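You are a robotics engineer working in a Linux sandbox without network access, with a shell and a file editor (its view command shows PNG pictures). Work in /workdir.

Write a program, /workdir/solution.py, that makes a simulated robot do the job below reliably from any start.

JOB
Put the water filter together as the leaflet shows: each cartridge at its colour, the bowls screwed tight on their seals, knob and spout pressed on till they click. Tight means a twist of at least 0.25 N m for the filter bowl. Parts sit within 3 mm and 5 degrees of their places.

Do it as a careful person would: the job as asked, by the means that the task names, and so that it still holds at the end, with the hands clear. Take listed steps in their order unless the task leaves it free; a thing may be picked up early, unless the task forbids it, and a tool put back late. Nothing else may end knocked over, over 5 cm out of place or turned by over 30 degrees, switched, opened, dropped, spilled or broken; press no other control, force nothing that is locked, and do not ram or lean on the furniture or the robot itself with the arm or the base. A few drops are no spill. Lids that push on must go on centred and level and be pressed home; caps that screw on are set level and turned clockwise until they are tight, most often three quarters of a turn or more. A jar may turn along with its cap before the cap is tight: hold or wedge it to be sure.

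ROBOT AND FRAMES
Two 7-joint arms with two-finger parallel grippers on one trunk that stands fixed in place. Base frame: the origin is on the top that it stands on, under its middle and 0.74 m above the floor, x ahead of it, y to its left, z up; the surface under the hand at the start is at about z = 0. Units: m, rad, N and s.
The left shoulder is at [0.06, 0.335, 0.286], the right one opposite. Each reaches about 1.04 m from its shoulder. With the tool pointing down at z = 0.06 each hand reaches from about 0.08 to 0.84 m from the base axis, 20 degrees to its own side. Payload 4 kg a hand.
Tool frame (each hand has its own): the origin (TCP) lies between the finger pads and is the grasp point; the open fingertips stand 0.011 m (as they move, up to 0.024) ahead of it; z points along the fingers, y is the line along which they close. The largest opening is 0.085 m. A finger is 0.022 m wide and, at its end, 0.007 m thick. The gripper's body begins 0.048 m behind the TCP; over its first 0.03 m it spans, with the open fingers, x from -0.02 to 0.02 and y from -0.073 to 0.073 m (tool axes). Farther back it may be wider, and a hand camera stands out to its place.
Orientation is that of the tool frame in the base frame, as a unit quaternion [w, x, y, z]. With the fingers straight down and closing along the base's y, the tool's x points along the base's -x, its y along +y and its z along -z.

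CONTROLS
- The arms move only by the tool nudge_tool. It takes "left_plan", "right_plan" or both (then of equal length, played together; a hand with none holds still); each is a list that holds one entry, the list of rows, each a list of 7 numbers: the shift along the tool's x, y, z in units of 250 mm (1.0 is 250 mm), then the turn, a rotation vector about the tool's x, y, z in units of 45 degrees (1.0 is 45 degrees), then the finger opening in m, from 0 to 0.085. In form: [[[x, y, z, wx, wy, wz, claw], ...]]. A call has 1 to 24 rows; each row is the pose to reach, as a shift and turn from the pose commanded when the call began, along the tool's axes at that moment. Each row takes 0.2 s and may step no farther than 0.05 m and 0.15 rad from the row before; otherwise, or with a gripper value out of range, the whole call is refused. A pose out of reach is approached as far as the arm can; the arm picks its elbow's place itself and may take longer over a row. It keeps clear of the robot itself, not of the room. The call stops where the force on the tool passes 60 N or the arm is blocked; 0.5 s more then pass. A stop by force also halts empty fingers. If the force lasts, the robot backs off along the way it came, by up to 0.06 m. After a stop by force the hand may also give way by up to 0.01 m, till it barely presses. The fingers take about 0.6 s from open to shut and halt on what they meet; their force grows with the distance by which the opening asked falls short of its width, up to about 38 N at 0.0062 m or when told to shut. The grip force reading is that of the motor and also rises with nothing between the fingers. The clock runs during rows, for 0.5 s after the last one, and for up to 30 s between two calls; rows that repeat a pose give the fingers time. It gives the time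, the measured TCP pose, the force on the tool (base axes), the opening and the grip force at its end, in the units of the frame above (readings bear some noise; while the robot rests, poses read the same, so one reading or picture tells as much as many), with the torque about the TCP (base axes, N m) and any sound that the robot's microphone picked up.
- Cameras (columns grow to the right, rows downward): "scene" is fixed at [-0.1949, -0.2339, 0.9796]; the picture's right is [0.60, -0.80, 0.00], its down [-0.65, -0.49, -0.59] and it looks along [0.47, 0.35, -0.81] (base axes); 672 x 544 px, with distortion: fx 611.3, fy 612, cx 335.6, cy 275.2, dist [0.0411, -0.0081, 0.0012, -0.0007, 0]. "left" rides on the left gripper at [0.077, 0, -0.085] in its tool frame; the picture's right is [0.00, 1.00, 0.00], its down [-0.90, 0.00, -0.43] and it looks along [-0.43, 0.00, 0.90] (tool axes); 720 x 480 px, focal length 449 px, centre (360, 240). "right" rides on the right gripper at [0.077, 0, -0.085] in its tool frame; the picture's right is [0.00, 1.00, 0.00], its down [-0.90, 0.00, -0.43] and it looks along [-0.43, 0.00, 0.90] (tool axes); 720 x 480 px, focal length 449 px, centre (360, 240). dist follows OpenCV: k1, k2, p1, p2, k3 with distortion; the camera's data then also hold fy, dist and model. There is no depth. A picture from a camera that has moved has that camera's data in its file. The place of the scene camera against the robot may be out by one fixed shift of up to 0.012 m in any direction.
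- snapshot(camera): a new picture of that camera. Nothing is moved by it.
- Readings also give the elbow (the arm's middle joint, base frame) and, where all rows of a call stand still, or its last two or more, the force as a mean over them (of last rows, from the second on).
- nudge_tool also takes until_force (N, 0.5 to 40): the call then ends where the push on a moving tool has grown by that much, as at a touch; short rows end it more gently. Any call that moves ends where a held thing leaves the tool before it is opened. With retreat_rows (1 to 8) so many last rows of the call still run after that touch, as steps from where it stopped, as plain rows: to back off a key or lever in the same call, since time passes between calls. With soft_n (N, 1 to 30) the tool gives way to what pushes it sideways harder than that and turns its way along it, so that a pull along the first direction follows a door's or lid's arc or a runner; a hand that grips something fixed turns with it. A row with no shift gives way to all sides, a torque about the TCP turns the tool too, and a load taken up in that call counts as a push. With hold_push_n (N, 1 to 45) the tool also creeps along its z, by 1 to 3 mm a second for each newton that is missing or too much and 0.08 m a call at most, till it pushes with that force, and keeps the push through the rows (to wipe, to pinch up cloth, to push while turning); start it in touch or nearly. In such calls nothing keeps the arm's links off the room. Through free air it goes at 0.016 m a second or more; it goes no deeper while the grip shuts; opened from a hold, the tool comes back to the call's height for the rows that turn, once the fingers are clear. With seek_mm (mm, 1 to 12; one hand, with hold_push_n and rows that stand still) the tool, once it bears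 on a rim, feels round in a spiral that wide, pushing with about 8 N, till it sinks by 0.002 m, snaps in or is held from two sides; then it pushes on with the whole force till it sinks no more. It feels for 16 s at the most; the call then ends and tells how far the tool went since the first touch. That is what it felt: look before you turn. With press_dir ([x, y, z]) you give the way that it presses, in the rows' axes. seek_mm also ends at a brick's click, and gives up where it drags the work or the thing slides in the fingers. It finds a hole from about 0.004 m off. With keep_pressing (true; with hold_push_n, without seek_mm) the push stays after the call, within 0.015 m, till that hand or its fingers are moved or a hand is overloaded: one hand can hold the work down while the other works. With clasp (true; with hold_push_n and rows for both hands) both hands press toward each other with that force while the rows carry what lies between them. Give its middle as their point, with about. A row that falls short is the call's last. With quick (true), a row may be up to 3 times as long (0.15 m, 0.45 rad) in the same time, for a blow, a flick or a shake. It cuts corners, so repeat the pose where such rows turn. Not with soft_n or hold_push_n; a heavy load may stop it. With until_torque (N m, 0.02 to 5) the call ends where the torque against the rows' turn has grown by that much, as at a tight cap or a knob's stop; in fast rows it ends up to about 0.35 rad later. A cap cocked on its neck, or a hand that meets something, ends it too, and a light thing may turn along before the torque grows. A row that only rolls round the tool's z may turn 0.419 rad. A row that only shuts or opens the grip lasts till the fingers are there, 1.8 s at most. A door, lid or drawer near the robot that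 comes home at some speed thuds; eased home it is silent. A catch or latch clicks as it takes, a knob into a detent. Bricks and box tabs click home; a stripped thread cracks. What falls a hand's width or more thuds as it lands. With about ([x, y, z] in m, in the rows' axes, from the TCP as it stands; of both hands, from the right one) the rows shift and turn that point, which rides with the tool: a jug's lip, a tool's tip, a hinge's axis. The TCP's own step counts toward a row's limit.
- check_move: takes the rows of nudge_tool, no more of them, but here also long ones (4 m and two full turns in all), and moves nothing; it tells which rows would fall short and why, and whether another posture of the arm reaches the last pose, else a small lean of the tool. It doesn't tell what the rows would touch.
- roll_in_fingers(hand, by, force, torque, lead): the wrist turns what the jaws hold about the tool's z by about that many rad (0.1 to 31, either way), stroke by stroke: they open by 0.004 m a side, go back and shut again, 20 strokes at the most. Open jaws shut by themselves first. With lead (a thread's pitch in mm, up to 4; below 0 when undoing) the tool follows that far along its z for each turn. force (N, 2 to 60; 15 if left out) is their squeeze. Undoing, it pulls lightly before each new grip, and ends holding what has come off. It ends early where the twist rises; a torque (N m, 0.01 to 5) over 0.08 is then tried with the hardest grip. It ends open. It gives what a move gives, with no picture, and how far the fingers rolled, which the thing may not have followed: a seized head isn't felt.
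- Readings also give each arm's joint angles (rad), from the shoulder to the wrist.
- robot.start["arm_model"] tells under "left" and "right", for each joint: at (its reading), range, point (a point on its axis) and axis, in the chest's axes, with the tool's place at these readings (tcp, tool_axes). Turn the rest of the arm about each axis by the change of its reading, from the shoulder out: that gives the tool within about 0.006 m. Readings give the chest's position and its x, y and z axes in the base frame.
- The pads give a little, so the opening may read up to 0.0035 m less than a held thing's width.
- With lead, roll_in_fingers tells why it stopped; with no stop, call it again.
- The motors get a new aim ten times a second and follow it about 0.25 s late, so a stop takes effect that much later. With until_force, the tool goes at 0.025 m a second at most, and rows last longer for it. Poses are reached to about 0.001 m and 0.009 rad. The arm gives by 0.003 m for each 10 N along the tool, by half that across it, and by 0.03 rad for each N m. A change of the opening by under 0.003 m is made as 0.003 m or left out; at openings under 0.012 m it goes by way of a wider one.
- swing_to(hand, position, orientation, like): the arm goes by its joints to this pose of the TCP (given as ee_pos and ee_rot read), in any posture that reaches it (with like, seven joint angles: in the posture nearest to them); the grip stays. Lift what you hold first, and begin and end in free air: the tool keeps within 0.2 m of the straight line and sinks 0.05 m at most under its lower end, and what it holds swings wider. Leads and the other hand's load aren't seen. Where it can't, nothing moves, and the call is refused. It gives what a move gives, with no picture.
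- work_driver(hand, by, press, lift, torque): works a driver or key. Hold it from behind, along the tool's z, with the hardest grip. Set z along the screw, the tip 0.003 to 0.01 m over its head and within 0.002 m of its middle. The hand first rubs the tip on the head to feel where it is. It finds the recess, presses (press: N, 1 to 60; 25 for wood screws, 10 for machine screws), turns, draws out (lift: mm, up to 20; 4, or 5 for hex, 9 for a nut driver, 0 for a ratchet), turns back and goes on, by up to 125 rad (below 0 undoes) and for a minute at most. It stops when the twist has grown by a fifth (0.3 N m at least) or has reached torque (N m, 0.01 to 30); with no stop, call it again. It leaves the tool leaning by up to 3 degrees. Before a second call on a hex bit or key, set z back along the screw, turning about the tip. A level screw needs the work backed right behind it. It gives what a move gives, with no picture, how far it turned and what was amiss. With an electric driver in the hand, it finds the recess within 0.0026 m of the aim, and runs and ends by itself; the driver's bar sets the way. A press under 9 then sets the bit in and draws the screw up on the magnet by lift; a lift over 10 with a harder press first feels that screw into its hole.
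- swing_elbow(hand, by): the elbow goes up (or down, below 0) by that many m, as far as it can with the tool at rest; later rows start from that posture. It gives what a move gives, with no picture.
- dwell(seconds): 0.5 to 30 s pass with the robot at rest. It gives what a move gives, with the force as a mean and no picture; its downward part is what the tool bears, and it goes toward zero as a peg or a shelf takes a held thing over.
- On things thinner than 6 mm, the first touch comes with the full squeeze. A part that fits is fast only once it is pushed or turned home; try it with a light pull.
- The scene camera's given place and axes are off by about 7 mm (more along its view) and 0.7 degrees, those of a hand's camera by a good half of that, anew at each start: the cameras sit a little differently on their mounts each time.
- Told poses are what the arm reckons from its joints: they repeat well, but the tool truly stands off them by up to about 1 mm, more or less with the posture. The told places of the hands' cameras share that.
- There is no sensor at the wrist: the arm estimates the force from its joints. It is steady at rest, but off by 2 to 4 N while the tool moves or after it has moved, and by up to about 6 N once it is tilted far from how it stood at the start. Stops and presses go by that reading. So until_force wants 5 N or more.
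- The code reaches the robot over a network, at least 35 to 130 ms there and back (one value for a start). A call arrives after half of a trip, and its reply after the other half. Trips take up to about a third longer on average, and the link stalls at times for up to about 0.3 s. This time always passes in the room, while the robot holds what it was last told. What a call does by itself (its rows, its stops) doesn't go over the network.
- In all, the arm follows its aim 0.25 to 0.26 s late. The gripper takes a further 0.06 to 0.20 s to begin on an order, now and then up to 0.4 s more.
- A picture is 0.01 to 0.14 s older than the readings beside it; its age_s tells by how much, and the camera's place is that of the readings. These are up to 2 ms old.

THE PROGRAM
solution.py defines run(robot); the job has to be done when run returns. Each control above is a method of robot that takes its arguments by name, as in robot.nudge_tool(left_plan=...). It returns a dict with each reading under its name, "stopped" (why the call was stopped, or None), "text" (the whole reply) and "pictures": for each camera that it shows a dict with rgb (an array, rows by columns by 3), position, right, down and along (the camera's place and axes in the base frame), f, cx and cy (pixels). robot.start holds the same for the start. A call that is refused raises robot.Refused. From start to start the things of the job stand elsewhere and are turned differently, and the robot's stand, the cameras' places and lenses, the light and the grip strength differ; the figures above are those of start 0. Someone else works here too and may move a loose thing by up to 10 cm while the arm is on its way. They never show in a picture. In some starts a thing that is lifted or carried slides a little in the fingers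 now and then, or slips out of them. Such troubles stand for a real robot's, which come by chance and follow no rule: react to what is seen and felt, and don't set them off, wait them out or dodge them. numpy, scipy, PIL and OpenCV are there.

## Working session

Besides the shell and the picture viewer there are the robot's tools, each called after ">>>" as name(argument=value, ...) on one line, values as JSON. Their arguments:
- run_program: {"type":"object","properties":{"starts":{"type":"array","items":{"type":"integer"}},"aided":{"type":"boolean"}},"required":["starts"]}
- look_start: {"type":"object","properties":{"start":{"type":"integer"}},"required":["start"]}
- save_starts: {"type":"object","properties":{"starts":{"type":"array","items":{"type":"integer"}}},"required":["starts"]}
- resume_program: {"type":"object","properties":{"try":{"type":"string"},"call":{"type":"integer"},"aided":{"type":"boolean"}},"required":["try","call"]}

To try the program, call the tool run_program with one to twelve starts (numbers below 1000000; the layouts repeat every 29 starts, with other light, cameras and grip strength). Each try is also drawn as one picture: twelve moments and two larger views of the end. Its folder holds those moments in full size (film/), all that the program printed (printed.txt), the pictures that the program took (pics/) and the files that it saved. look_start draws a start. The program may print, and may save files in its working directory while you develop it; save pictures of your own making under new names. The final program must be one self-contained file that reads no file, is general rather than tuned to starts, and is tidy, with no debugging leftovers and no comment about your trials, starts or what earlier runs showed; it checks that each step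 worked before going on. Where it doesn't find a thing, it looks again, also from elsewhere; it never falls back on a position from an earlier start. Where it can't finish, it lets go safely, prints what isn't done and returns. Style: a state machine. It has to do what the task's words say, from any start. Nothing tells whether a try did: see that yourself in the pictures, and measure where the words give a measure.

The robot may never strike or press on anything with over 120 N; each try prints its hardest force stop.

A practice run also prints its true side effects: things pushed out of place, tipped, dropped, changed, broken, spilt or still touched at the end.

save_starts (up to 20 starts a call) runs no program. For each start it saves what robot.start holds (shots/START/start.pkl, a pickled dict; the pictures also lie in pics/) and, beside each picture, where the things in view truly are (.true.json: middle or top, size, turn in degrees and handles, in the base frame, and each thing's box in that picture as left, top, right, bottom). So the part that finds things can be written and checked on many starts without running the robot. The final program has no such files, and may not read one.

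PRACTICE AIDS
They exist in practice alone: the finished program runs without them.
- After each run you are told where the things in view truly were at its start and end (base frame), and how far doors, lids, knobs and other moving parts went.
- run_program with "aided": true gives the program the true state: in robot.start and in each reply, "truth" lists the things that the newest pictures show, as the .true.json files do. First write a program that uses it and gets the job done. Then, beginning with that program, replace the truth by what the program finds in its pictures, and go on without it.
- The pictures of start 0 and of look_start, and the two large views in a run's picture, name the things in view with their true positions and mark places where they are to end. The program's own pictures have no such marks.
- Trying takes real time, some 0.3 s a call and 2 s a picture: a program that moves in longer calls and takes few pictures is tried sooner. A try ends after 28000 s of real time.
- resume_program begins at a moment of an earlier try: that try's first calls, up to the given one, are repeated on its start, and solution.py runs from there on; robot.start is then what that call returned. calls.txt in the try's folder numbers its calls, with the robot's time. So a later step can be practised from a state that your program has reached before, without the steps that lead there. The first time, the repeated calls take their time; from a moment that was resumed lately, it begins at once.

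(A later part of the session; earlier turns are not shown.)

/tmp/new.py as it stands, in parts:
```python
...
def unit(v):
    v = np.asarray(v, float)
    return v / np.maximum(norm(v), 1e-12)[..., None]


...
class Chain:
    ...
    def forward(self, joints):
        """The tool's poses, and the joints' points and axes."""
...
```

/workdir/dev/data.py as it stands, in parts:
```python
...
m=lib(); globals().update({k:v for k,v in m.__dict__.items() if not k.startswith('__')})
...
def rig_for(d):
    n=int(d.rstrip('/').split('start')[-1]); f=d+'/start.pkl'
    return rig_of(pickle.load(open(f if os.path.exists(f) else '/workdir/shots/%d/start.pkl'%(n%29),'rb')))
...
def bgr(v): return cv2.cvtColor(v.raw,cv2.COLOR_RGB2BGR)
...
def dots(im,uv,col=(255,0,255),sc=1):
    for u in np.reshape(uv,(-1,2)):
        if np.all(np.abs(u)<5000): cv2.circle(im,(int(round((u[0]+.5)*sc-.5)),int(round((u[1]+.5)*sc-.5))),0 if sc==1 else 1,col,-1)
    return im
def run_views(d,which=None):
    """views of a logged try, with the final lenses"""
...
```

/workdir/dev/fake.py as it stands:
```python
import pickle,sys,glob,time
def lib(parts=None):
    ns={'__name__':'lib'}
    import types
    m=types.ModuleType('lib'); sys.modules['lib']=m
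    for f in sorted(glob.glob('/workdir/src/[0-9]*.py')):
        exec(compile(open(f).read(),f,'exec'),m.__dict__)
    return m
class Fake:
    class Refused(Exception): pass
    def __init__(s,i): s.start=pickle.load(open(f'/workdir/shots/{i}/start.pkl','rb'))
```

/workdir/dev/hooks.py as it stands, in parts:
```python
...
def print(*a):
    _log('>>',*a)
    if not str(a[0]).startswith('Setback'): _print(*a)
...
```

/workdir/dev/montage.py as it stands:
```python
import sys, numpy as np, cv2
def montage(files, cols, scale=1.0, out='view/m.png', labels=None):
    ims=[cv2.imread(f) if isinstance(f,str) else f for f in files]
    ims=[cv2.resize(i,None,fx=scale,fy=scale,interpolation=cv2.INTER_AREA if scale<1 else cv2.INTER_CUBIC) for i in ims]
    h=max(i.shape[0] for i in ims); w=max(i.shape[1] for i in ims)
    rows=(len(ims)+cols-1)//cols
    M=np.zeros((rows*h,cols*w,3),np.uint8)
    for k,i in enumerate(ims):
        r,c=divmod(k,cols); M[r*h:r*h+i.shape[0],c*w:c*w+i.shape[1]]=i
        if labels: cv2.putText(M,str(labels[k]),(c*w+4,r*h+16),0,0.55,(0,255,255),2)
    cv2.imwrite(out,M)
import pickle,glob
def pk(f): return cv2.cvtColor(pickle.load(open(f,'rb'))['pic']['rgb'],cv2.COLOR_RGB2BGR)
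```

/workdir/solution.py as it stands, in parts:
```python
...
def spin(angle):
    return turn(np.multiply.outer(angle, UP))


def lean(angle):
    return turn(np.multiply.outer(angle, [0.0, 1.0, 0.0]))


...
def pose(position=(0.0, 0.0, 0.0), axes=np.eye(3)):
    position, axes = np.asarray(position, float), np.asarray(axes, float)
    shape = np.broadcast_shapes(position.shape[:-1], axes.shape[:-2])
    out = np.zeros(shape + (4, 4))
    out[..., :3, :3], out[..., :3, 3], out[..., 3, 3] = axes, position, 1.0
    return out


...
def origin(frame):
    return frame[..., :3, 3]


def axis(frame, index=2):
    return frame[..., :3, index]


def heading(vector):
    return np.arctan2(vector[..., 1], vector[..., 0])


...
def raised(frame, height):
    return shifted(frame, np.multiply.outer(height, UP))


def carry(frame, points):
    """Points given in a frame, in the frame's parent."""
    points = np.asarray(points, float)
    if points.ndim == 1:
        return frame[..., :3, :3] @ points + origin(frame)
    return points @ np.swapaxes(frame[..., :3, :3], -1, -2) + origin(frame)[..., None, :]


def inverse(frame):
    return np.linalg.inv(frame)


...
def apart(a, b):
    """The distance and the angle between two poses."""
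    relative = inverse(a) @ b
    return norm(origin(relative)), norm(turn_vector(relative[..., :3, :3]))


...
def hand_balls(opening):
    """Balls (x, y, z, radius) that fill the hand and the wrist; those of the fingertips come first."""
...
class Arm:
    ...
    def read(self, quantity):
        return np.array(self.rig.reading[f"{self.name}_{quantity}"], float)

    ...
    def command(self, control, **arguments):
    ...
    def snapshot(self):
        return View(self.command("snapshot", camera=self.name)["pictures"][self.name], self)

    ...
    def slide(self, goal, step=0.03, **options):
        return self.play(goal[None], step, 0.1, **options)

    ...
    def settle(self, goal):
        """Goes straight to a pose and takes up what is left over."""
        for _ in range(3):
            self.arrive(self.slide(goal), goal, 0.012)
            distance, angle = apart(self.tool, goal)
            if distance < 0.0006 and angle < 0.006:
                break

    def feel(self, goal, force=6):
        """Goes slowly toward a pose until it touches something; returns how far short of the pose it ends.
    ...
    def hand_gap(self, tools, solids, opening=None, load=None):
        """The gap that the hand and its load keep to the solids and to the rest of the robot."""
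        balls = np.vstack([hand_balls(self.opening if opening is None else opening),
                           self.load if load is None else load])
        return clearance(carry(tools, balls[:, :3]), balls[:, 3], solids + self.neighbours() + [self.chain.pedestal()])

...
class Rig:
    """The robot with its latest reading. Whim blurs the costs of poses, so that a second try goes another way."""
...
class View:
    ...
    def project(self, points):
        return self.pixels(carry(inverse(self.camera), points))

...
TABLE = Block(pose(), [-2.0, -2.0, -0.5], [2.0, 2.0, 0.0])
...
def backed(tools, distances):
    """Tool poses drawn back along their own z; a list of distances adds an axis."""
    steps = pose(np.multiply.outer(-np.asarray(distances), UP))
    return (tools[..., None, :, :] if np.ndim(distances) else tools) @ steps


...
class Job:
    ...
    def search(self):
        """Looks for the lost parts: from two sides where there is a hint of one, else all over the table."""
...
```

View /workdir/view/m1.png

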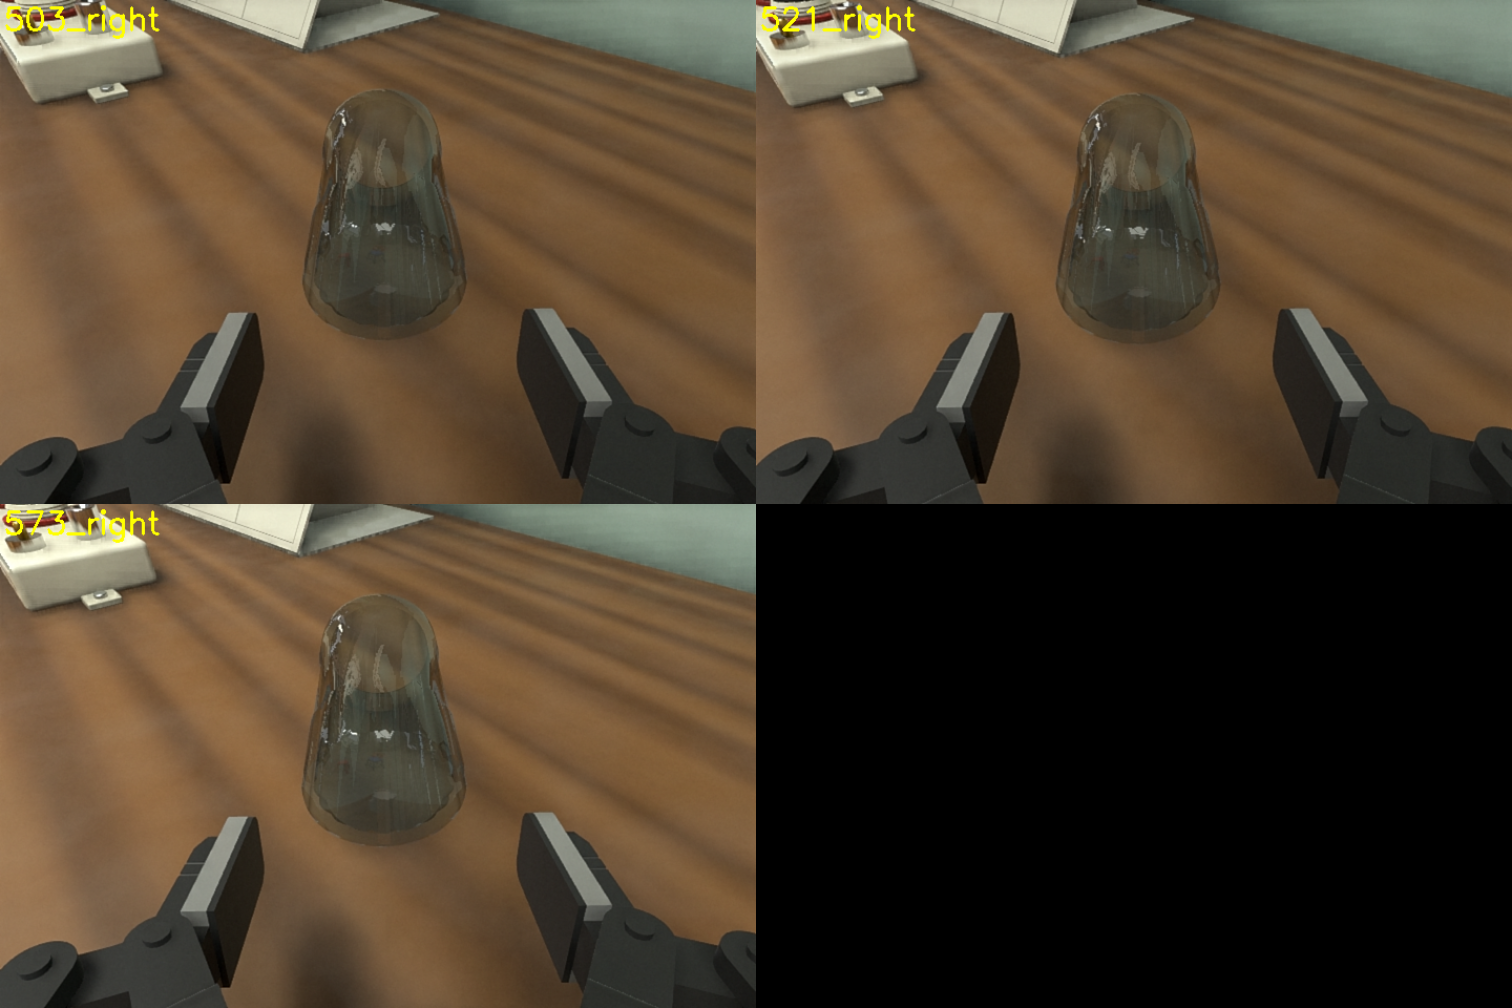

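View /workdir/view/m.png

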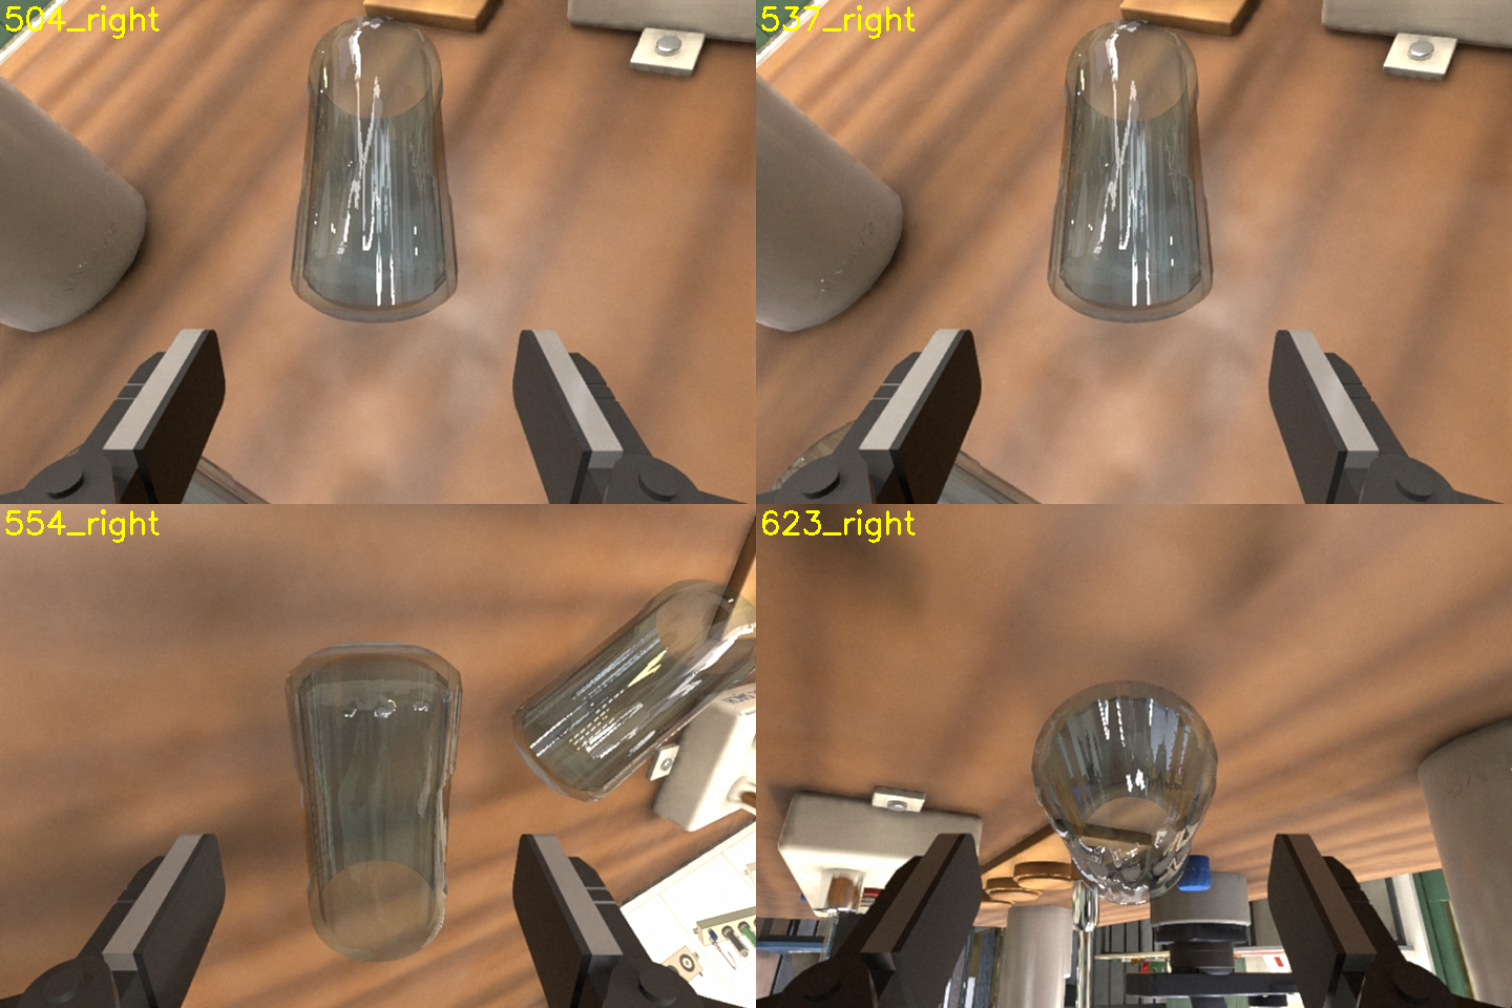

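```bash
cd /workdir && cat src/[0-9]*.py > solution.py && cat >> solution.py <<'EOF'


def run(robot):
    rig=Rig(robot); a=rig.arms['right']; a.opening=0.072
    start=a.tool; goal=backed(start,-0.06)
    print('joints',a.joints,'force',a.read('contact_force'))
    a.settle(backed(start,-0.01)); print('force',a.read('contact_force'),origin(a.tool))
    for i in range(4):
        r=a.slide(goal,0.004,until_force=6); print('short %.4f'%apart(a.tool,goal)[0],r['stopped'],a.read('contact_force'),a.read('torque'),a.joints,origin(a.tool))
        a.snapshot()
    a.slide(backed(goal,0.02)); print('back',a.read('contact_force'))
    for d in (0.012,0.009,0.006,0.003,0.0):
        r=a.slide(backed(goal,d),0.004); print(d,'short %.4f'%apart(a.tool,backed(goal,d))[0],r['stopped'],a.read('contact_force'),a.read('torque'))
    a.command('snapshot',camera='scene')
EOF
```

```text
(no output)
```

>>> resume_program(try="097_start624", call=456)

```text
start 624: the program ran to its end; ended at 949 s after 17 calls; force stops 0; side effects: none; picture: runs/098_start624/film.png
truly, at the start (base frame, m): rubber seal middle [0.186, 0.337, 0.023], turned -75.0 degrees; white cartridge middle [0.406, 0.452, 0.052], turned 46.0 degrees; rubber seal middle [0.207, 0.26, 0.023], turned -75.0 degrees; green cartridge middle [0.533, 0.547, 0.052], turned -144.0 degrees; rubber seal middle [0.228, 0.182, 0.023], turned -75.0 degrees; black cartridge middle [0.212, 0.464, 0.052], turned 14.0 degrees; filter bowl middle [0.311, -0.138, 0.028], turned 150.0 degrees; filter bowl middle [0.605, -0.127, 0.028], turned -57.0 degrees; filter bowl middle [0.438, -0.266, 0.028], turned -39.0 degrees; spout middle [0.255, 0.082, 0.086], turned 15.0 degrees; tap knob middle [0.157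, 0.034, 0.013], turned -166.0 degrees; leaflet middle [0.641, 0.221, 0.133], turned -85.0 degrees; parts board middle [0.215, 0.229, 0.016], turned -75.0 degrees
truly, at the end (base frame, m): 
joints [-0.866  1.29   0.241  2.271 -1.344  1.442 -2.679] force [-0.1  0.8  0.3]
force [-0.5  0.4 -0.7] [ 0.3868 -0.3333  0.0392]
short 0.0132 stopped in row 12 (right hand): the force on the tool changed by as much as was asked; the commanded pose now lies on the row's line, as far along as the tool got [-0.6  1.4  1.1] [-0.31 -0.12 -0.05] [-0.771  1.326  0.159  2.29  -1.492  1.412 -2.646] [ 0.4086 -0.3053  0.03  ]
short 0.0118 stopped in row 3 (right hand): the force on the tool changed by as much as was asked; the commanded pose now lies on the row's line, as far along as the tool got [-0.4  1.1  2. ] [-0.25 -0.01 -0.09] [-0.768  1.325  0.155  2.29  -1.497  1.41  -2.649] [ 0.4102 -0.3048  0.0297]
short 0.0111 stopped in row 2 (right hand): the force on the tool changed by as much as was asked; the commanded pose now lies on the row's line, as far along as the tool got [-0.2  0.7  2.3] [-0.37  0.05  0.1 ] [-0.77   1.328  0.154  2.288 -1.494  1.414 -2.646] [ 0.4102 -0.3037  0.0303]
short 0.0108 stopped in row 2 (right hand): the force on the tool changed by as much as was asked; the commanded pose now lies on the row's line, as far along as the tool got [1.2 1.  2.7] [-0.26  0.08 -0.04] [-0.77   1.328  0.152  2.293 -1.504  1.414 -2.641] [ 0.4113 -0.3041  0.0301]
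back [0.7 2.9 2.4]
0.012 short 0.0019 None [-1.3 -0.9  5.1] [-0.69  0.26 -0.04]
0.009 short 0.0017 None [-3.3 -0.9  6.5] [-0.7   0.29 -0.12]
0.006 short 0.0019 None [-5.8 -4.7 12.2] [-1.25  0.63 -0.18]
0.003 short 0.0021 None [-6.1 -7.8 15.7] [-1.42  0.98  0.07]
0.0 short 0.0030 None [ -9.  -11.6  22.3] [-1.86  1.4   0.15]
```

```bash
cd /workdir && cp dev/final_097.py solution.py && grep -h -A6 -E "hold \[.*tilt -?75" runs/0[5-9]*/log.txt | grep -E "hold|feel|met" | head -40; cd dev && cat > /tmp/a.py <<'EOF'
import sys; sys.path.insert(0,'/workdir/dev')
from data import *
ims=[]
for d in ('090_start580','090_start581','090_start582','087_start572'):
    for v in run_views(d,lambda x:x['state']=='lower' and x['step']=='spout'):
        o=v.arm.other; 
        if o.width>0.02 or v.arm.width<0.05: continue
        im=bgr(v); B=hand_balls(o.width); P=carry(o.tool,B[:,:3]); px=v.project(P); dist=carry(inverse(v.camera),P)[:,2]
        for p,z,r in zip(px,dist,B[:,3]):
            if z>0.02: cv2.circle(im,tuple(int(t) for t in p),int(r*v.focal/z),(0,255,255),1)
        for s in (0.06,0.08,0.1):
            dots(im,v.project(carry(o.tool,np.array([[-x,0,-s] for x in np.arange(0,0.061,0.01)]))),(0,0,255),1.0001)
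        ims.append(im); break
print(len(ims))
while len(ims)<4: ims.append(0*ims[0])
cv2.imwrite('/workdir/view/m.png',np.vstack([np.hstack(ims[:2]),np.hstack(ims[2:4])]))
EOF
python /tmp/a.py
```

```text
 505.0    left hold [0.0, 0.0, 85.0] tilt -75 on head cpu 0.3
 515.2    feel short 0.5 z 28.3
 932.0    left hold [0.0, 0.0, 85.0] tilt 75 on head cpu 0.3
 959.1    feel short 0.6 z 29.0
 575.2    left hold [0.0, 0.0, 85.0] tilt -75 on head cpu 0.3
 584.8    feel short 0.7 z 29.0
 920.6    left hold [0.0, 0.0, 85.0] tilt -75 on head cpu 0.2
 942.5    feel short 0.6 z 28.3
 846.6    left hold [0.0, 0.0, 85.0] tilt -75 on head cpu 0.2
 855.7    feel short 0.5 z 28.6
 705.8    left hold [0.0, 0.0, 85.0] tilt -75 on head cpu 0.3
 720.4    feel short 1.1 z 29.0
 755.2    left hold [0.0, 0.0, 85.0] tilt -75 on head cpu 0.3
 778.7    feel short 0.6 z 28.6
 604.9    left hold [0.0, 0.0, 85.0] tilt -75 on head cpu 0.3
 612.9    feel short 1.2 z 28.4
 555.7    left hold [0.0, 0.0, 85.0] tilt -75 on head cpu 0.2
 565.3    feel short 0.5 z 28.4
 922.1    left hold [0.0, 0.0, 85.0] tilt 75 on head cpu 0.2
 944.0    feel short 0.4 z 28.3
 871.0    left hold [0.0, 0.0, 85.0] tilt -75 on head cpu 0.2
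 704.1    left hold [0.0, 0.0, 85.0] tilt -75 on head cpu 0.3
 715.2    feel short 0.3 z 28.3
 601.3    left hold [0.0, 0.0, 85.0] tilt -75 on head cpu 0.3
 614.0    feel short 0.6 z 28.5
 534.8    left hold [0.0, 0.0, 85.0] tilt -75 on head cpu 0.3
1154.1    right hold [0.0, 0.0, 85.0] tilt 75 on head cpu 0.3
1165.0    feel short 1.2 z 27.8
 900.7    left hold [0.0, 0.0, 85.0] tilt -75 on head cpu 0.2
 910.7    feel short 0.7 z 28.9
1045.4    right hold [0.0, 0.0, 85.0] tilt -75 on head cpu 0.3
 932.0    left hold [0.0, 0.0, 85.0] tilt -75 on head cpu 0.2
 942.4    feel short 1.0 z 28.4
1305.3    left hold [0.0, 0.0, 85.0] tilt 75 on head cpu 0.3
1314.8    feel short 0.2 z 28.2
1184.4    right hold [0.0, 0.0, 85.0] tilt -75 on head cpu 0.2
1034.2    left hold [0.0, 0.0, 85.0] tilt -75 on head cpu 0.2
1054.5    feel short 0.6 z 26.0
 980.6    left hold [0.0, 0.0, 85.0] tilt -75 on head cpu 0.3
 992.2    feel short 1.1 z 29.3
0Traceback (most recent call last):
  File "/tmp/a.py", line 15, in <module>
    while len(ims)<4: ims.append(0*ims[0])
                                   ~~~^^^
IndexError: list index out of range
```

View /workdir/view/m.png

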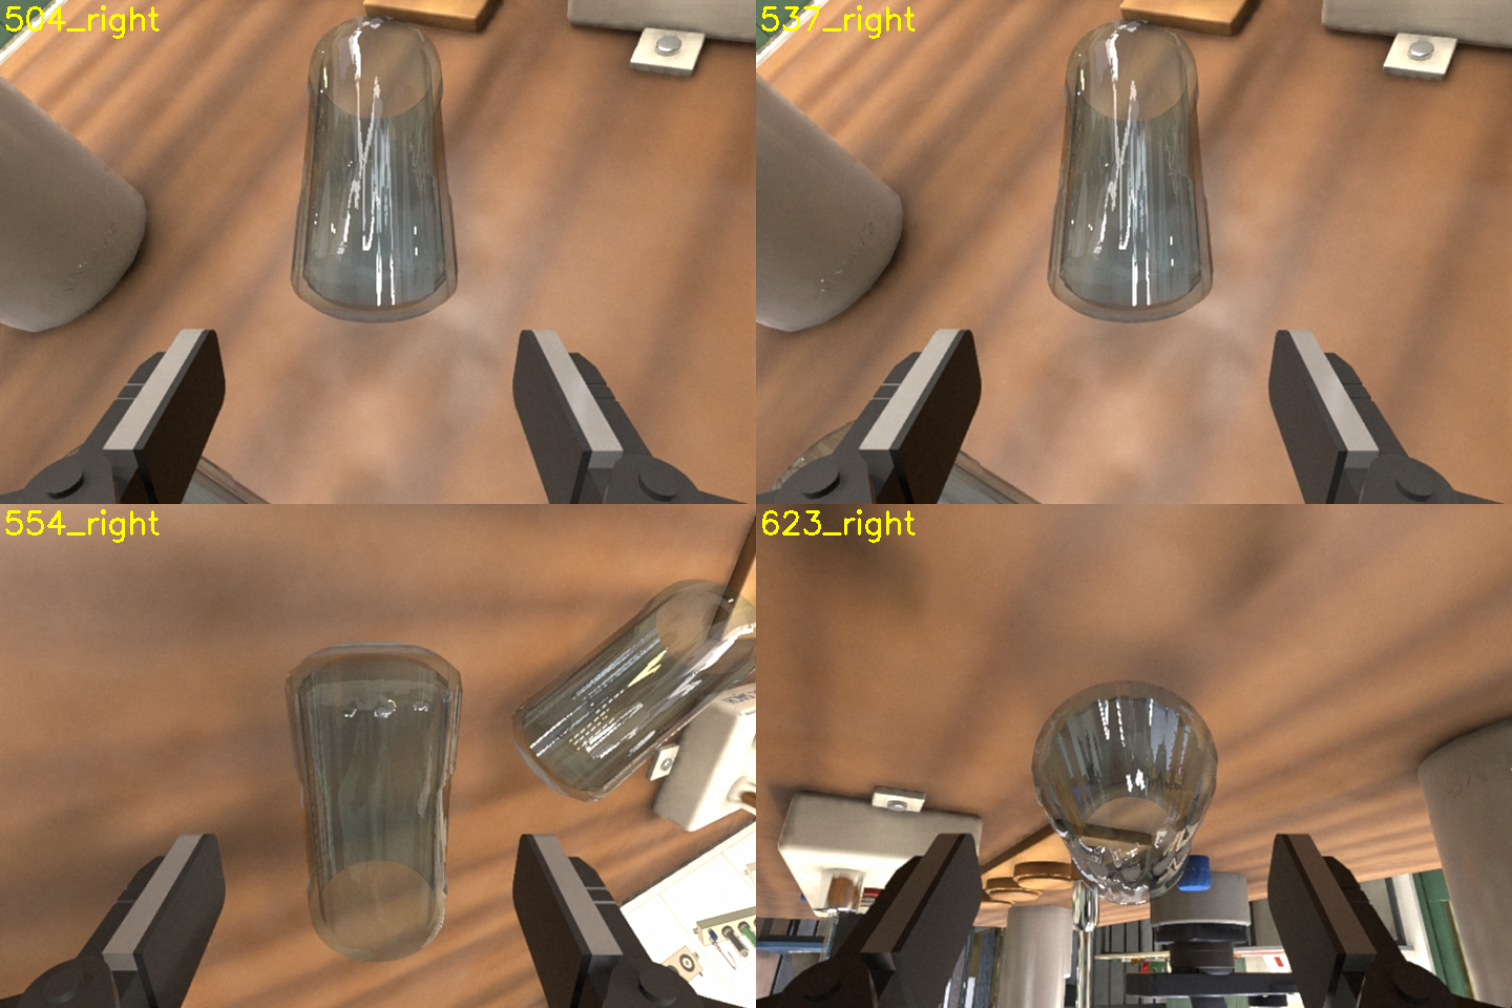

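```bash
cd /workdir/dev && cat > /tmp/a.py <<'EOF'
import sys; sys.path.insert(0,'/workdir/dev')
from data import *
r=rig_for('/workdir/runs/097_start624'); a=r.arms['right']; c=a.chain
q=np.array([[-0.76,1.33,0.14,2.29,-1.53,1.41,-2.635]])
tool,P,A=c.forward(q); print(origin(tool[0]).round(3),tool[0,:3,:3].round(2)); print(P[0].round(3)); print(c.low.round(2),c.high.round(2),c.shoulder)
for F,T in (([-9,-11.6,22.3],[-1.86,1.4,0.15]),([-7.7,-10.7,17.2],[-1.17,1.14,0.19])):
    print([round(float(A[0,j]@(np.cross(origin(tool[0])-P[0,j],F)+T)),2) for j in range(7)])
    F=np.array(F);T=np.array(T); r0=np.cross(F,T)/(F@F); print('along',T@unit(F))
    for t in np.linspace(-0.1,0.1,9): p=origin(tool[0])+r0+t*unit(F); print('  ',p.round(3),carry(inverse(tool[0]),p).round(3))
EOF
python /tmp/a.py; ls ../runs/098_start624/pics ../runs/098_start624/film
```

```text
[ 0.418 -0.303  0.028] [[ 0.15  0.78  0.61]
 [ 0.21 -0.63  0.75]
 [ 0.97  0.01 -0.26]]
[[ 0.06  -0.33   0.158]
 [ 0.056 -0.334  0.286]
 [ 0.2   -0.479  0.336]
 [ 0.353 -0.616  0.385]
 [ 0.272 -0.561  0.201]
 [ 0.229 -0.535  0.108]
 [ 0.331 -0.41   0.065]]
[-3.05 -2.2  -3.05  0.03 -3.05 -2.04 -3.05] [3.05 2.2  3.05 2.53 3.05 2.04 3.05] [ 0.06   -0.3302  0.2859]
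[-3.75, -6.0, 0.78, 2.59, 1.53, 2.78, 0.12]
along 0.14401153091082994
   [ 0.405 -0.316 -0.103] [-0.132 -0.003  0.016]
   [ 0.397 -0.327 -0.082] [-0.115 -0.003 -0.002]
   [ 0.388 -0.337 -0.061] [-0.098 -0.002 -0.021]
   [ 0.38  -0.348 -0.04 ] [-0.082 -0.002 -0.039]
   [ 0.371 -0.359 -0.02 ] [-0.065 -0.001 -0.058]
   [ 0.363 -0.37   0.001] [-0.048 -0.001 -0.077]
   [ 0.354 -0.381  0.022] [-0.032 -0.    -0.095]
   [ 0.346 -0.392  0.043] [-0.015  0.    -0.114]
   [ 0.338 -0.403  0.064] [ 0.002  0.001 -0.133]
[-3.43, -4.57, 1.04, 1.95, 1.13, 2.18, -0.1]
along 0.003645472271267037
   [ 0.407 -0.293 -0.096] [-0.12  -0.016  0.033]
   [ 0.398 -0.306 -0.077] [-0.105 -0.015  0.013]
   [ 0.389 -0.318 -0.057] [-0.09  -0.014 -0.007]
   [ 0.38  -0.33  -0.037] [-0.074 -0.013 -0.026]
   [ 0.371 -0.343 -0.017] [-0.059 -0.012 -0.046]
   [ 0.363 -0.355  0.003] [-0.044 -0.01  -0.066]
   [ 0.354 -0.367  0.023] [-0.029 -0.009 -0.086]
   [ 0.345 -0.38   0.043] [-0.013 -0.008 -0.106]
   [ 0.336 -0.392  0.062] [ 0.002 -0.007 -0.125]
../runs/098_start624/film:
00_0s.png
01_33s.png
02_97s.png
03_128s.png
04_166s.png
05_212s.png
06_300s.png
07_370s.png
08_466s.png
09_578s.png
10_863s.png
11_949s.png

../runs/098_start624/pics:
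504_right.json
504_right.png
508_right.json
508_right.png
510_right.json
510_right.png
512_right.json
512_right.png
514_right.json
514_right.png
521_scene.json
521_scene.png
```

View /workdir/runs/098_start624/film.png

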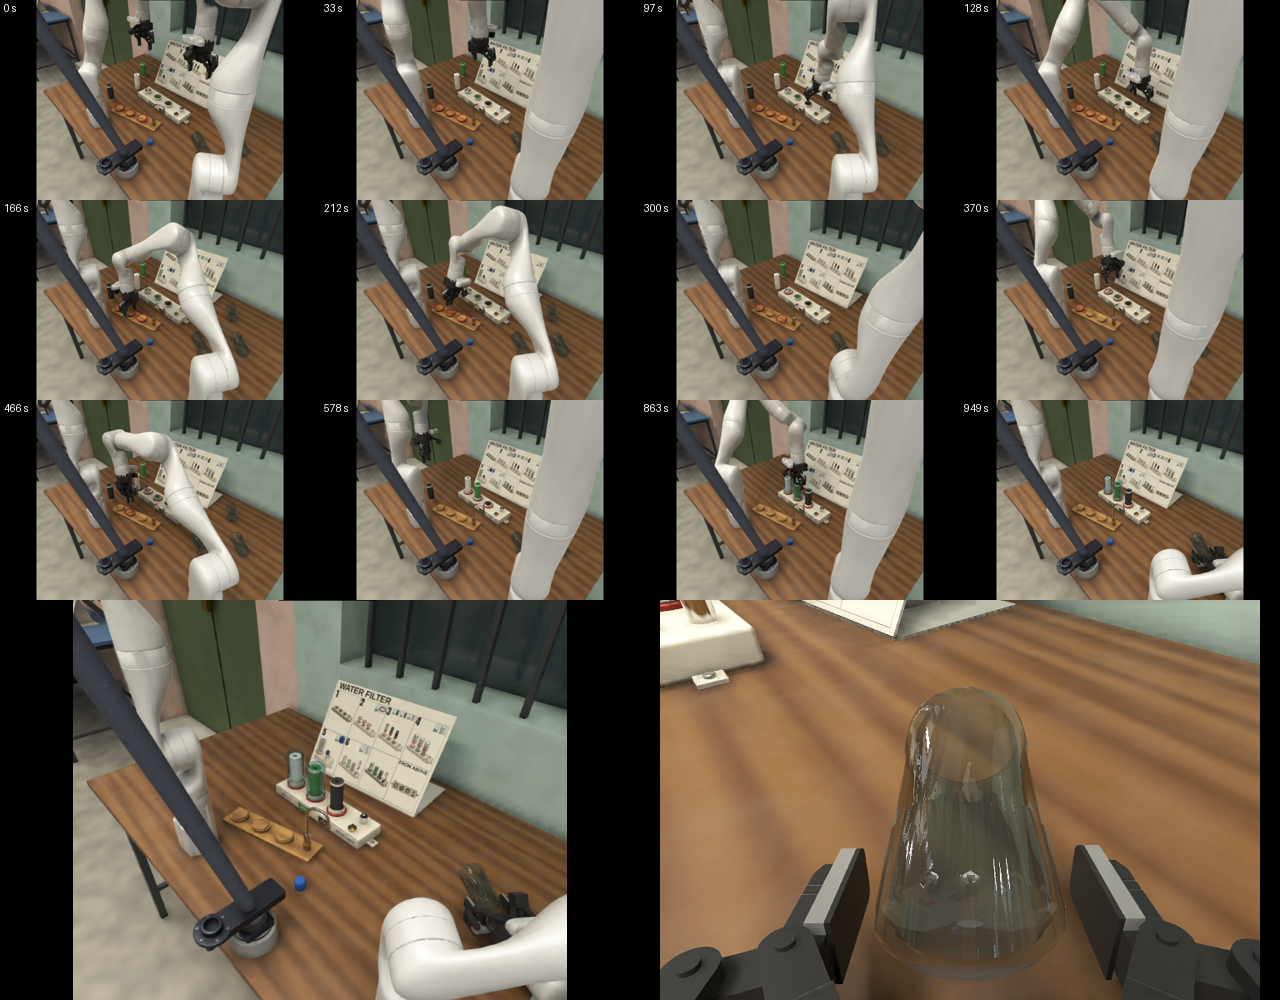

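```bash
cd /workdir && cat src/[0-9]*.py > solution.py && cat >> solution.py <<'EOF'


def run(robot):
    rig=Rig(robot); a=rig.arms['right']; a.opening=0.072
    start=a.tool; bearing=heading(axis(start))
    for place in ([0.375,-0.35],[0.45,-0.42]):
      for pitch in (9,12,15,18,22):
        R=spin(bearing)@lean(np.radians(pitch))@np.array([[0,0,1.0],[0,-1,0],[1,0,0]])
        a.settle(raised(a.tool,0.07-a.tool[2,3]))
        a.settle(pose([*place,0.07],R)); a.settle(pose([*place,0.05],R)); f0=a.read('contact_force'); t0=a.read('torque')
        s=a.feel(pose([*place,0.012],R)); z=a.tool[2,3]; gap=a.hand_gap(a.tool,[TABLE])
        a.slide(raised(a.tool,-0.002),0.002); F=a.read('contact_force')-f0; T=a.read('torque')-t0
        r0=np.cross(F,T)/(F@F); p=r0+unit(F)*(-a.tool[2,3]-r0[2])/unit(F)[2]
        print(place,pitch,'%.1f'%np.degrees(np.arcsin(-axis(a.tool)[2])),'z %.4f model gap %.4f'%(z,gap),F.round(1),T.round(2),(p@a.tool[:3,:3]).round(3))
    a.settle(raised(a.tool,0.05))
EOF
```

```text
(no output)
```

>>> resume_program(try="097_start624", call=456)

```text
start 624: the program ran to its end; ended at 1035 s after 102 calls; force stops 0; side effects: none; picture: runs/099_start624/film.png
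truly, at the start (base frame, m): rubber seal middle [0.186, 0.337, 0.023], turned -75.0 degrees; white cartridge middle [0.406, 0.452, 0.052], turned 46.0 degrees; rubber seal middle [0.207, 0.26, 0.023], turned -75.0 degrees; green cartridge middle [0.533, 0.547, 0.052], turned -144.0 degrees; rubber seal middle [0.228, 0.182, 0.023], turned -75.0 degrees; black cartridge middle [0.212, 0.464, 0.052], turned 14.0 degrees; filter bowl middle [0.311, -0.138, 0.028], turned 150.0 degrees; filter bowl middle [0.605, -0.127, 0.028], turned -57.0 degrees; filter bowl middle [0.438, -0.266, 0.028], turned -39.0 degrees; spout middle [0.255, 0.082, 0.086], turned 15.0 degrees; tap knob middle [0.157, 0.034, 0.013], turned -166.0 degrees; leaflet middle [0.641, 0.221, 0.133], turned -85.0 degrees; parts board middle [0.215, 0.229, 0.016], turned -75.0 degrees
truly, at the end (base frame, m): 
[0.375, -0.35] 9 9.5 z 0.0391 model gap 0.0154 [0.  0.5 3.7] [-0.24  0.   -0.01] [-0.047  0.043 -0.048]
[0.375, -0.35] 12 12.2 z 0.0340 model gap 0.0164 [ 1.5 -0.6  5.4] [-0.35  0.08  0.33] [-0.049  0.022 -0.065]
[0.375, -0.35] 15 15.4 z 0.0290 model gap 0.0143 [-1.9  0.6  5.3] [-0.14  0.33 -0.29] [-0.045 -0.018 -0.057]
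[0.375, -0.35] 18 18.6 z 0.0242 model gap 0.0090 [ 0.1 -1.3  3.9] [-0.31  0.09 -0.13] [-0.042  0.035 -0.051]
[0.375, -0.35] 22 22.5 z 0.0178 model gap 0.0020 [ 0.8 -0.9  4.9] [-0.18  0.33  0.18] [-0.044 -0.035 -0.062]
[0.45, -0.42] 9 8.6 z 0.0132 model gap -0.0112 [-1.4 -1.9  7.1] [ 0.18 -0.06  0.33] [-0.009 -0.022  0.031]
[0.45, -0.42] 12 11.5 z 0.0139 model gap -0.0049 [ 1.2 -0.7  7. ] [ 0.21 -0.11  0.47] [-0.01  -0.007  0.021]
[0.45, -0.42] 15 14.4 z 0.0145 model gap -0.0001 [ 0.2 -0.6  5.3] [-0.02  0.15  0.13] [-0.019 -0.023 -0.017]
[0.45, -0.42] 18 17.5 z 0.0151 model gap 0.0001 [-2.1 -0.9 11.3] [-0.24  0.08 -0.19] [-0.02   0.011 -0.014]
[0.45, -0.42] 22 21.7 z 0.0160 model gap 0.0003 [-0.3  0.4  5.8] [-0.15  0.21  0.38] [-0.029 -0.009 -0.029]
```

```bash
cd /workdir && cp dev/final_097.py solution.py && python - <<'EOF'
import glob,re
for f in sorted(glob.glob('runs/0[4-9]*/log.txt')):
    L=open(f).read().split('\n')
    for i,l in enumerate(L):
        if re.search(r'hold \[0.0, 0.0, 85.0\] tilt -?75',l) or re.search(r'hold \[.*tilt -?85',l):
            nxt=[x for x in L[i+1:i+30] if 'feel' in x or '>>' in x or 'TOUCH' in x][:3]
            print(f[5:17],l[7:50].strip(),'|',' | '.join(x[7:70].strip() for x in nxt[:2]))
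EOF
echo; grep -c "met something on their way" runs/0[5-9]*/log.txt runs/0[5-9]*/printed.txt | grep -v ":0" | sed 's/runs.//' | tr '\n' ' '
```

```text
040_start238 left hold [0.0, 0.0, 85.0] tilt -75 on h | feel short 0.7 z 29.1 | feel short 16.1 z 136.1
040_start240 right hold [12.0, 0.0, 71.0] tilt 85 on | feel short 0.5 z 38.7 | feel short 12.0 z 119.3
040_start241 right hold [0.0, 0.0, 85.0] tilt -75 on | feel short 1.1 z 28.2 | feel short 11.8 z 134.3
040_start242 left hold [0.0, 0.0, 85.0] tilt -75 on h | feel short 0.4 z 28.5 | feel short 13.9 z 135.3
040_start248 left hold [12.0, 0.0, 71.0] tilt 85 STAG | feel short 0.7 z 40.5 | feel short 11.9 z 70.7
040_start252 left hold [12.0, 0.0, 71.0] tilt 85 on h | feel short 0.9 z 40.1 | feel short 11.9 z 119.6
040_start256 right hold [12.0, 0.0, 71.0] tilt 85 on | feel short 1.1 z 39.9 | feel short 11.2 z 118.5
040_start277 left hold [-12.0, 0.0, 71.0] tilt -85 ST | feel short 0.6 z 39.6 | feel short 11.9 z 40.5
060_start447 left hold [-12.0, 0.0, 71.0] tilt -85 on | feel short 0.9 z 39.3 | feel short 29.9 z 137.7
060_start451 left hold [12.0, 0.0, 71.0] tilt 85 STAG | feel short 1.0 z 39.4 | feel short 12.1 z 72.0
060_start453 left hold [0.0, 0.0, 85.0] tilt -75 on h | feel short 0.5 z 28.3 | feel short 12.6 z 133.0
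060_start454 right hold [12.0, 0.0, 71.0] tilt 85 STA | feel short 0.7 z 38.3 | feel short 12.7 z 70.1
060_start455 left hold [12.0, 0.0, 71.0] tilt 85 on h | feel short 0.4 z 40.4 | feel short 10.4 z 119.0
060_start456 left hold [0.0, 0.0, 85.0] tilt 75 on he | feel short 0.6 z 29.0 | feel short 10.5 z 131.0
060_start457 left hold [0.0, 0.0, 85.0] tilt -75 on h | feel short 0.7 z 29.0 | feel short 8.0 z 134.4
060_start458 right hold [12.0, 0.0, 71.0] tilt 85 on | feel short 0.6 z 40.0 | feel short 10.6 z 119.1
061_start459 right hold [12.0, 0.0, 71.0] tilt 85 on | feel short 0.6 z 39.7 | >> Setback in bring: forced.
061_start459 right hold [12.0, 0.0, 71.0] tilt 85 on | feel short 0.8 z 40.3 | feel short 10.0 z 118.0
061_start462 right hold [12.0, 0.0, 71.0] tilt 85 on | feel short 1.2 z 38.5 | feel short 10.6 z 120.1
061_start463 left hold [-12.0, 0.0, 71.0] tilt -85 on | feel short 0.2 z 40.6 | >> Setback in bring: forced.
061_start463 left hold [-12.0, 0.0, 71.0] tilt -85 on | feel short 1.0 z 57.0 | feel short 63.8 z 183.8
061_start463 left hold [0.0, 0.0, 85.0] tilt -75 on h | feel short 0.6 z 28.3 | feel short 12.9 z 133.8
061_start466 left hold [-12.0, 0.0, 71.0] tilt -85 on | feel short 1.2 z 40.7 | >> Setback in bring: forced.
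061_start466 left hold [-12.0, 0.0, 71.0] tilt -85 on | feel short 0.3 z 40.2 | feel short 12.2 z 120.0
061_start466 right hold [12.0, 0.0, 71.0] tilt 85 on | feel short 1.0 z 40.0 | feel short 11.5 z 119.5
061_start467 left hold [-12.0, 0.0, 71.0] tilt -85 on | feel short 0.8 z 40.0 | >> Setback in bring: forced.
061_start467 left hold [0.0, 0.0, 85.0] tilt -75 on h | feel short 0.5 z 28.6 | feel short 12.6 z 133.9
061_start469 left hold [-12.0, 0.0, 71.0] tilt -85 on | feel short 0.4 z 40.3 | >> Setback in bring: forced.
061_start470 left hold [0.0, 0.0, 85.0] tilt -75 on h | feel short 1.1 z 29.0 | >> Setback in bring: forced.
061_start470 left hold [0.0, 0.0, 85.0] tilt -75 on h | feel short 0.6 z 28.6 | feel short 14.0 z 134.8
063_start463 left hold [-12.0, 0.0, 71.0] tilt -85 on | feel short 0.3 z 40.4 | >> Setback in bring: forced.
063_start463 left hold [-12.0, 0.0, 71.0] tilt -85 ST | feel short 0.6 z 40.8 | feel short 10.5 z 41.0
063_start463 right hold [12.0, 0.0, 71.0] tilt 85 on | feel short 0.5 z 38.1 | feel short 10.7 z 117.4
063_start476 left hold [-12.0, 0.0, 71.0] tilt -85 on | feel short 0.7 z 38.9 | >> Setback in bring: forced.
063_start477 left hold [-12.0, 0.0, 71.0] tilt -85 on | feel short 0.8 z 39.0 | >> Setback in bring: forced.
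063_start477 left hold [-12.0, 0.0, 71.0] tilt -85 on | feel short 1.0 z 40.9 | feel short 12.9 z 120.7
063_start479 left hold [-12.0, 0.0, 71.0] tilt -85 on | feel short 0.3 z 40.3 | feel short 12.3 z 119.5
063_start480 left hold [-12.0, 0.0, 71.0] tilt -85 ST | feel short 0.9 z 38.8 | feel short 11.1 z 41.1
063_start481 left hold [-12.0, 0.0, 71.0] tilt -85 on | feel short 0.5 z 39.6 | feel short 11.6 z 118.4
063_start482 left hold [0.0, 0.0, 85.0] tilt -75 on h | feel short 1.2 z 28.4 | >> Setback in bring: forced.
063_start483 left hold [-12.0, 0.0, 71.0] tilt -85 on | feel short 1.1 z 39.0 | feel short 11.0 z 118.4
063_start483 left hold [-12.0, 0.0, 71.0] tilt -85 ST | feel short 0.4 z 39.8 | feel short 12.6 z 39.6
063_start483 right hold [12.0, 0.0, 71.0] tilt 85 STA | feel short 0.4 z 38.5 | feel short 12.1 z 71.4
063_start484 left hold [0.0, 0.0, 85.0] tilt -75 on h | feel short 0.5 z 28.4 | >> Setback in bring: forced.
063_start484 left hold [12.0, 0.0, 71.0] tilt 85 on h | feel short 1.0 z 39.5 | feel short 11.1 z 119.8
063_start484 left hold [0.0, 0.0, 85.0] tilt 75 on he | feel short 0.4 z 28.3 | feel short 11.8 z 133.4
064_start463 left hold [-12.0, 0.0, 71.0] tilt -85 on | feel short 0.4 z 38.0 | >> Setback in bring: forced.
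064_start463 left hold [0.0, 0.0, 85.0] tilt -75 on h | >> Setback in pick: the bowl is not where it was. | feel short 0.7 z 37.0
064_start480 left hold [-12.0, 0.0, 71.0] tilt -85 ST | feel short 0.5 z 39.1 | feel short 11.8 z 41.4
064_start485 left hold [0.0, 0.0, 85.0] tilt -75 on h | feel short 0.3 z 28.3 | feel short 12.9 z 133.6
064_start485 right hold [12.0, 0.0, 71.0] tilt 85 on | feel short 0.3 z 40.5 | feel short 11.5 z 119.3
064_start486 left hold [0.0, 0.0, 85.0] tilt -75 on h | feel short 0.6 z 28.5 | >> Setback in bring: forced.
064_start487 left hold [-12.0, 0.0, 71.0] tilt -85 on | feel short 0.8 z 40.8 | >> Setback in bring: forced.
064_start487 right hold [12.0, 0.0, 71.0] tilt 85 on | feel short 0.2 z 40.1 | feel short 11.1 z 119.4
064_start488 right hold [12.0, 0.0, 71.0] tilt 85 on | feel short 0.7 z 40.0 | >> Setback in bring: forced.
079_start545 right hold [12.0, 0.0, 71.0] tilt 85 on | feel short 0.8 z 40.7 | TOUCH lower bowl grew 1.5 abs 2.7 went 44.5
079_start553 left hold [-12.0, 0.0, 71.0] tilt -85 on | feel short 0.8 z 39.6 | TOUCH lower bowl grew -0.2 abs 3.9 went 44.8
079_start553 right hold [12.0, 0.0, 71.0] tilt 85 on | feel short 0.4 z 39.7 | TOUCH lower bowl grew -0.0 abs 3.2 went 43.5
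079_start554 left hold [-12.0, 0.0, 71.0] tilt -85 on | feel short 0.8 z 40.6 | TOUCH lower bowl grew 2.5 abs 3.4 went 42.0
079_start557 left hold [0.0, 0.0, 85.0] tilt -75 on h | >> Setback in pick: the bowl is not where it was. | feel short 0.5 z 28.1
081_start475 left hold [-12.0, 0.0, 71.0] tilt -85 on | feel short 0.8 z 39.7 | TOUCH lower bowl grew -0.5 abs 4.1 went 44.0
084_start463 right hold [12.0, 0.0, 71.0] tilt 85 on | feel short 1.0 z 38.9 | TOUCH lower bowl grew -0.4 abs 2.2 went 43.8
086_start558 right hold [0.0, 0.0, 85.0] tilt 75 on h | feel short 1.2 z 27.8 | >> Setback in bring: forced.
086_start559 right hold [12.0, 0.0, 71.0] tilt 85 on | feel short 0.6 z 38.9 | >> Setback in bring: forced.
086_start559 right hold [12.0, 0.0, 71.0] tilt 85 on | feel short 1.1 z 39.5 | TOUCH lower bowl grew 1.2 abs 1.8 went 44.8
086_start560 left hold [0.0, 0.0, 85.0] tilt -75 on h | feel short 0.7 z 28.9 | TOUCH lower bowl grew 1.1 abs 5.1 went 43.3
086_start560 right hold [0.0, 0.0, 85.0] tilt -75 on | feel short 0.4 z 28.5 | >> Setback in bring: forced.
086_start561 left hold [0.0, 0.0, 85.0] tilt -75 on h | feel short 1.0 z 28.4 | >> Setback in bring: forced.
086_start561 left hold [-12.0, 0.0, 71.0] tilt -85 on | feel short 0.7 z 38.9 | TOUCH lower bowl grew 1.2 abs 3.0 went 43.5
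086_start563 left hold [-12.0, 0.0, 71.0] tilt -85 on | feel short 1.1 z 39.2 | >> Setback in bring: forced.
086_start564 left hold [-12.0, 0.0, 71.0] tilt -85 on | feel short 0.7 z 36.7 | >> Setback in bring: forced.
086_start564 left hold [-12.0, 0.0, 71.0] tilt -85 on | feel short 0.6 z 39.9 | TOUCH lower bowl grew -0.1 abs 2.0 went 42.9
086_start565 right hold [12.0, 0.0, 71.0] tilt 85 STA | >> Setback in pick: the bowl is not where it was.
086_start565 right hold [12.0, 0.0, 71.0] tilt 85 STA | >> Setback in pick: the bowl is not where it was. | >> Setback in pick: the bowl is not where it was.
086_start565 right hold [12.0, 0.0, 71.0] tilt 85 STA | >> Setback in pick: the bowl is not where it was. | feel short 0.4 z 28.7
086_start565 right hold [12.0, 0.0, 71.0] tilt 85 on | TOUCH pick bowl grew 2.1 abs 5.1 went 17.9 | TOUCH pick bowl grew 0.4 abs 5.3 went 1.2
086_start565 left hold [12.0, 0.0, 71.0] tilt 85 on h | >> Setback in pick: the bowl is not where it was. | feel short 1.1 z 47.7
086_start565 left hold [-12.0, 0.0, 71.0] tilt -85 on | feel short 1.1 z 47.7 | >> Setback in bring: forced.
086_start569 left hold [0.0, 0.0, 85.0] tilt 75 on he | feel short 0.2 z 28.2 | TOUCH lower bowl grew 0.1 abs 5.2 went 47.8
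090_start578 left hold [-12.0, 0.0, 71.0] tilt -85 on | feel short 0.3 z 39.4 | TOUCH lower bowl grew 1.5 abs 4.1 went 43.8
090_start578 right hold [12.0, 0.0, 71.0] tilt 85 on | feel short 1.2 z 39.9 | >> Setback in bring: forced.
090_start578 right hold [0.0, 0.0, 85.0] tilt -75 on | feel short 0.7 z 37.0 | feel short 0.9 z 124.3
090_start579 left hold [-12.0, 0.0, 71.0] tilt -85 on | feel short 0.9 z 39.6 | >> Setback in bring: forced.
090_start579 left hold [0.0, 0.0, 85.0] tilt -75 on h | feel short 0.6 z 26.0 | >> Setback in bring: forced.
090_start580 left hold [0.0, 0.0, 85.0] tilt -75 on h | feel short 1.1 z 29.3 | TOUCH lower bowl grew -1.0 abs 4.2 went 43.0
090_start582 left hold [-12.0, 0.0, 71.0] tilt -85 on | >> Setback in pick: the bowl is not where it was. | feel short 0.6 z 38.6
090_start582 left hold [-12.0, 0.0, 71.0] tilt -85 on | feel short 0.8 z 40.1 | TOUCH lower bowl grew -1.2 abs 5.8 went 42.1
090_start585 left hold [0.0, 0.0, 85.0] tilt -75 on h | feel short 0.6 z 28.7 | >> Setback in bring: forced.

061_start462/log.txt:1 061_start464/log.txt:2 064_start489/log.txt:2 079_start553/log.txt:1 086_start559/log.txt:9 086_start562/log.txt:4 086_start565/log.txt:1 086_start567/log.txt:4 090_start579/log.txt:5 066_start506/printed.txt:1 067_start526/printed.txt:6 072_start533/printed.txt:1 073_start541/printed.txt:1 073_start542/printed.txt:2 073_start550/printed.txt:1 094_start616/printed.txt:2 097_start624/printed.txt:4 097_start628/printed.txt:3 
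```

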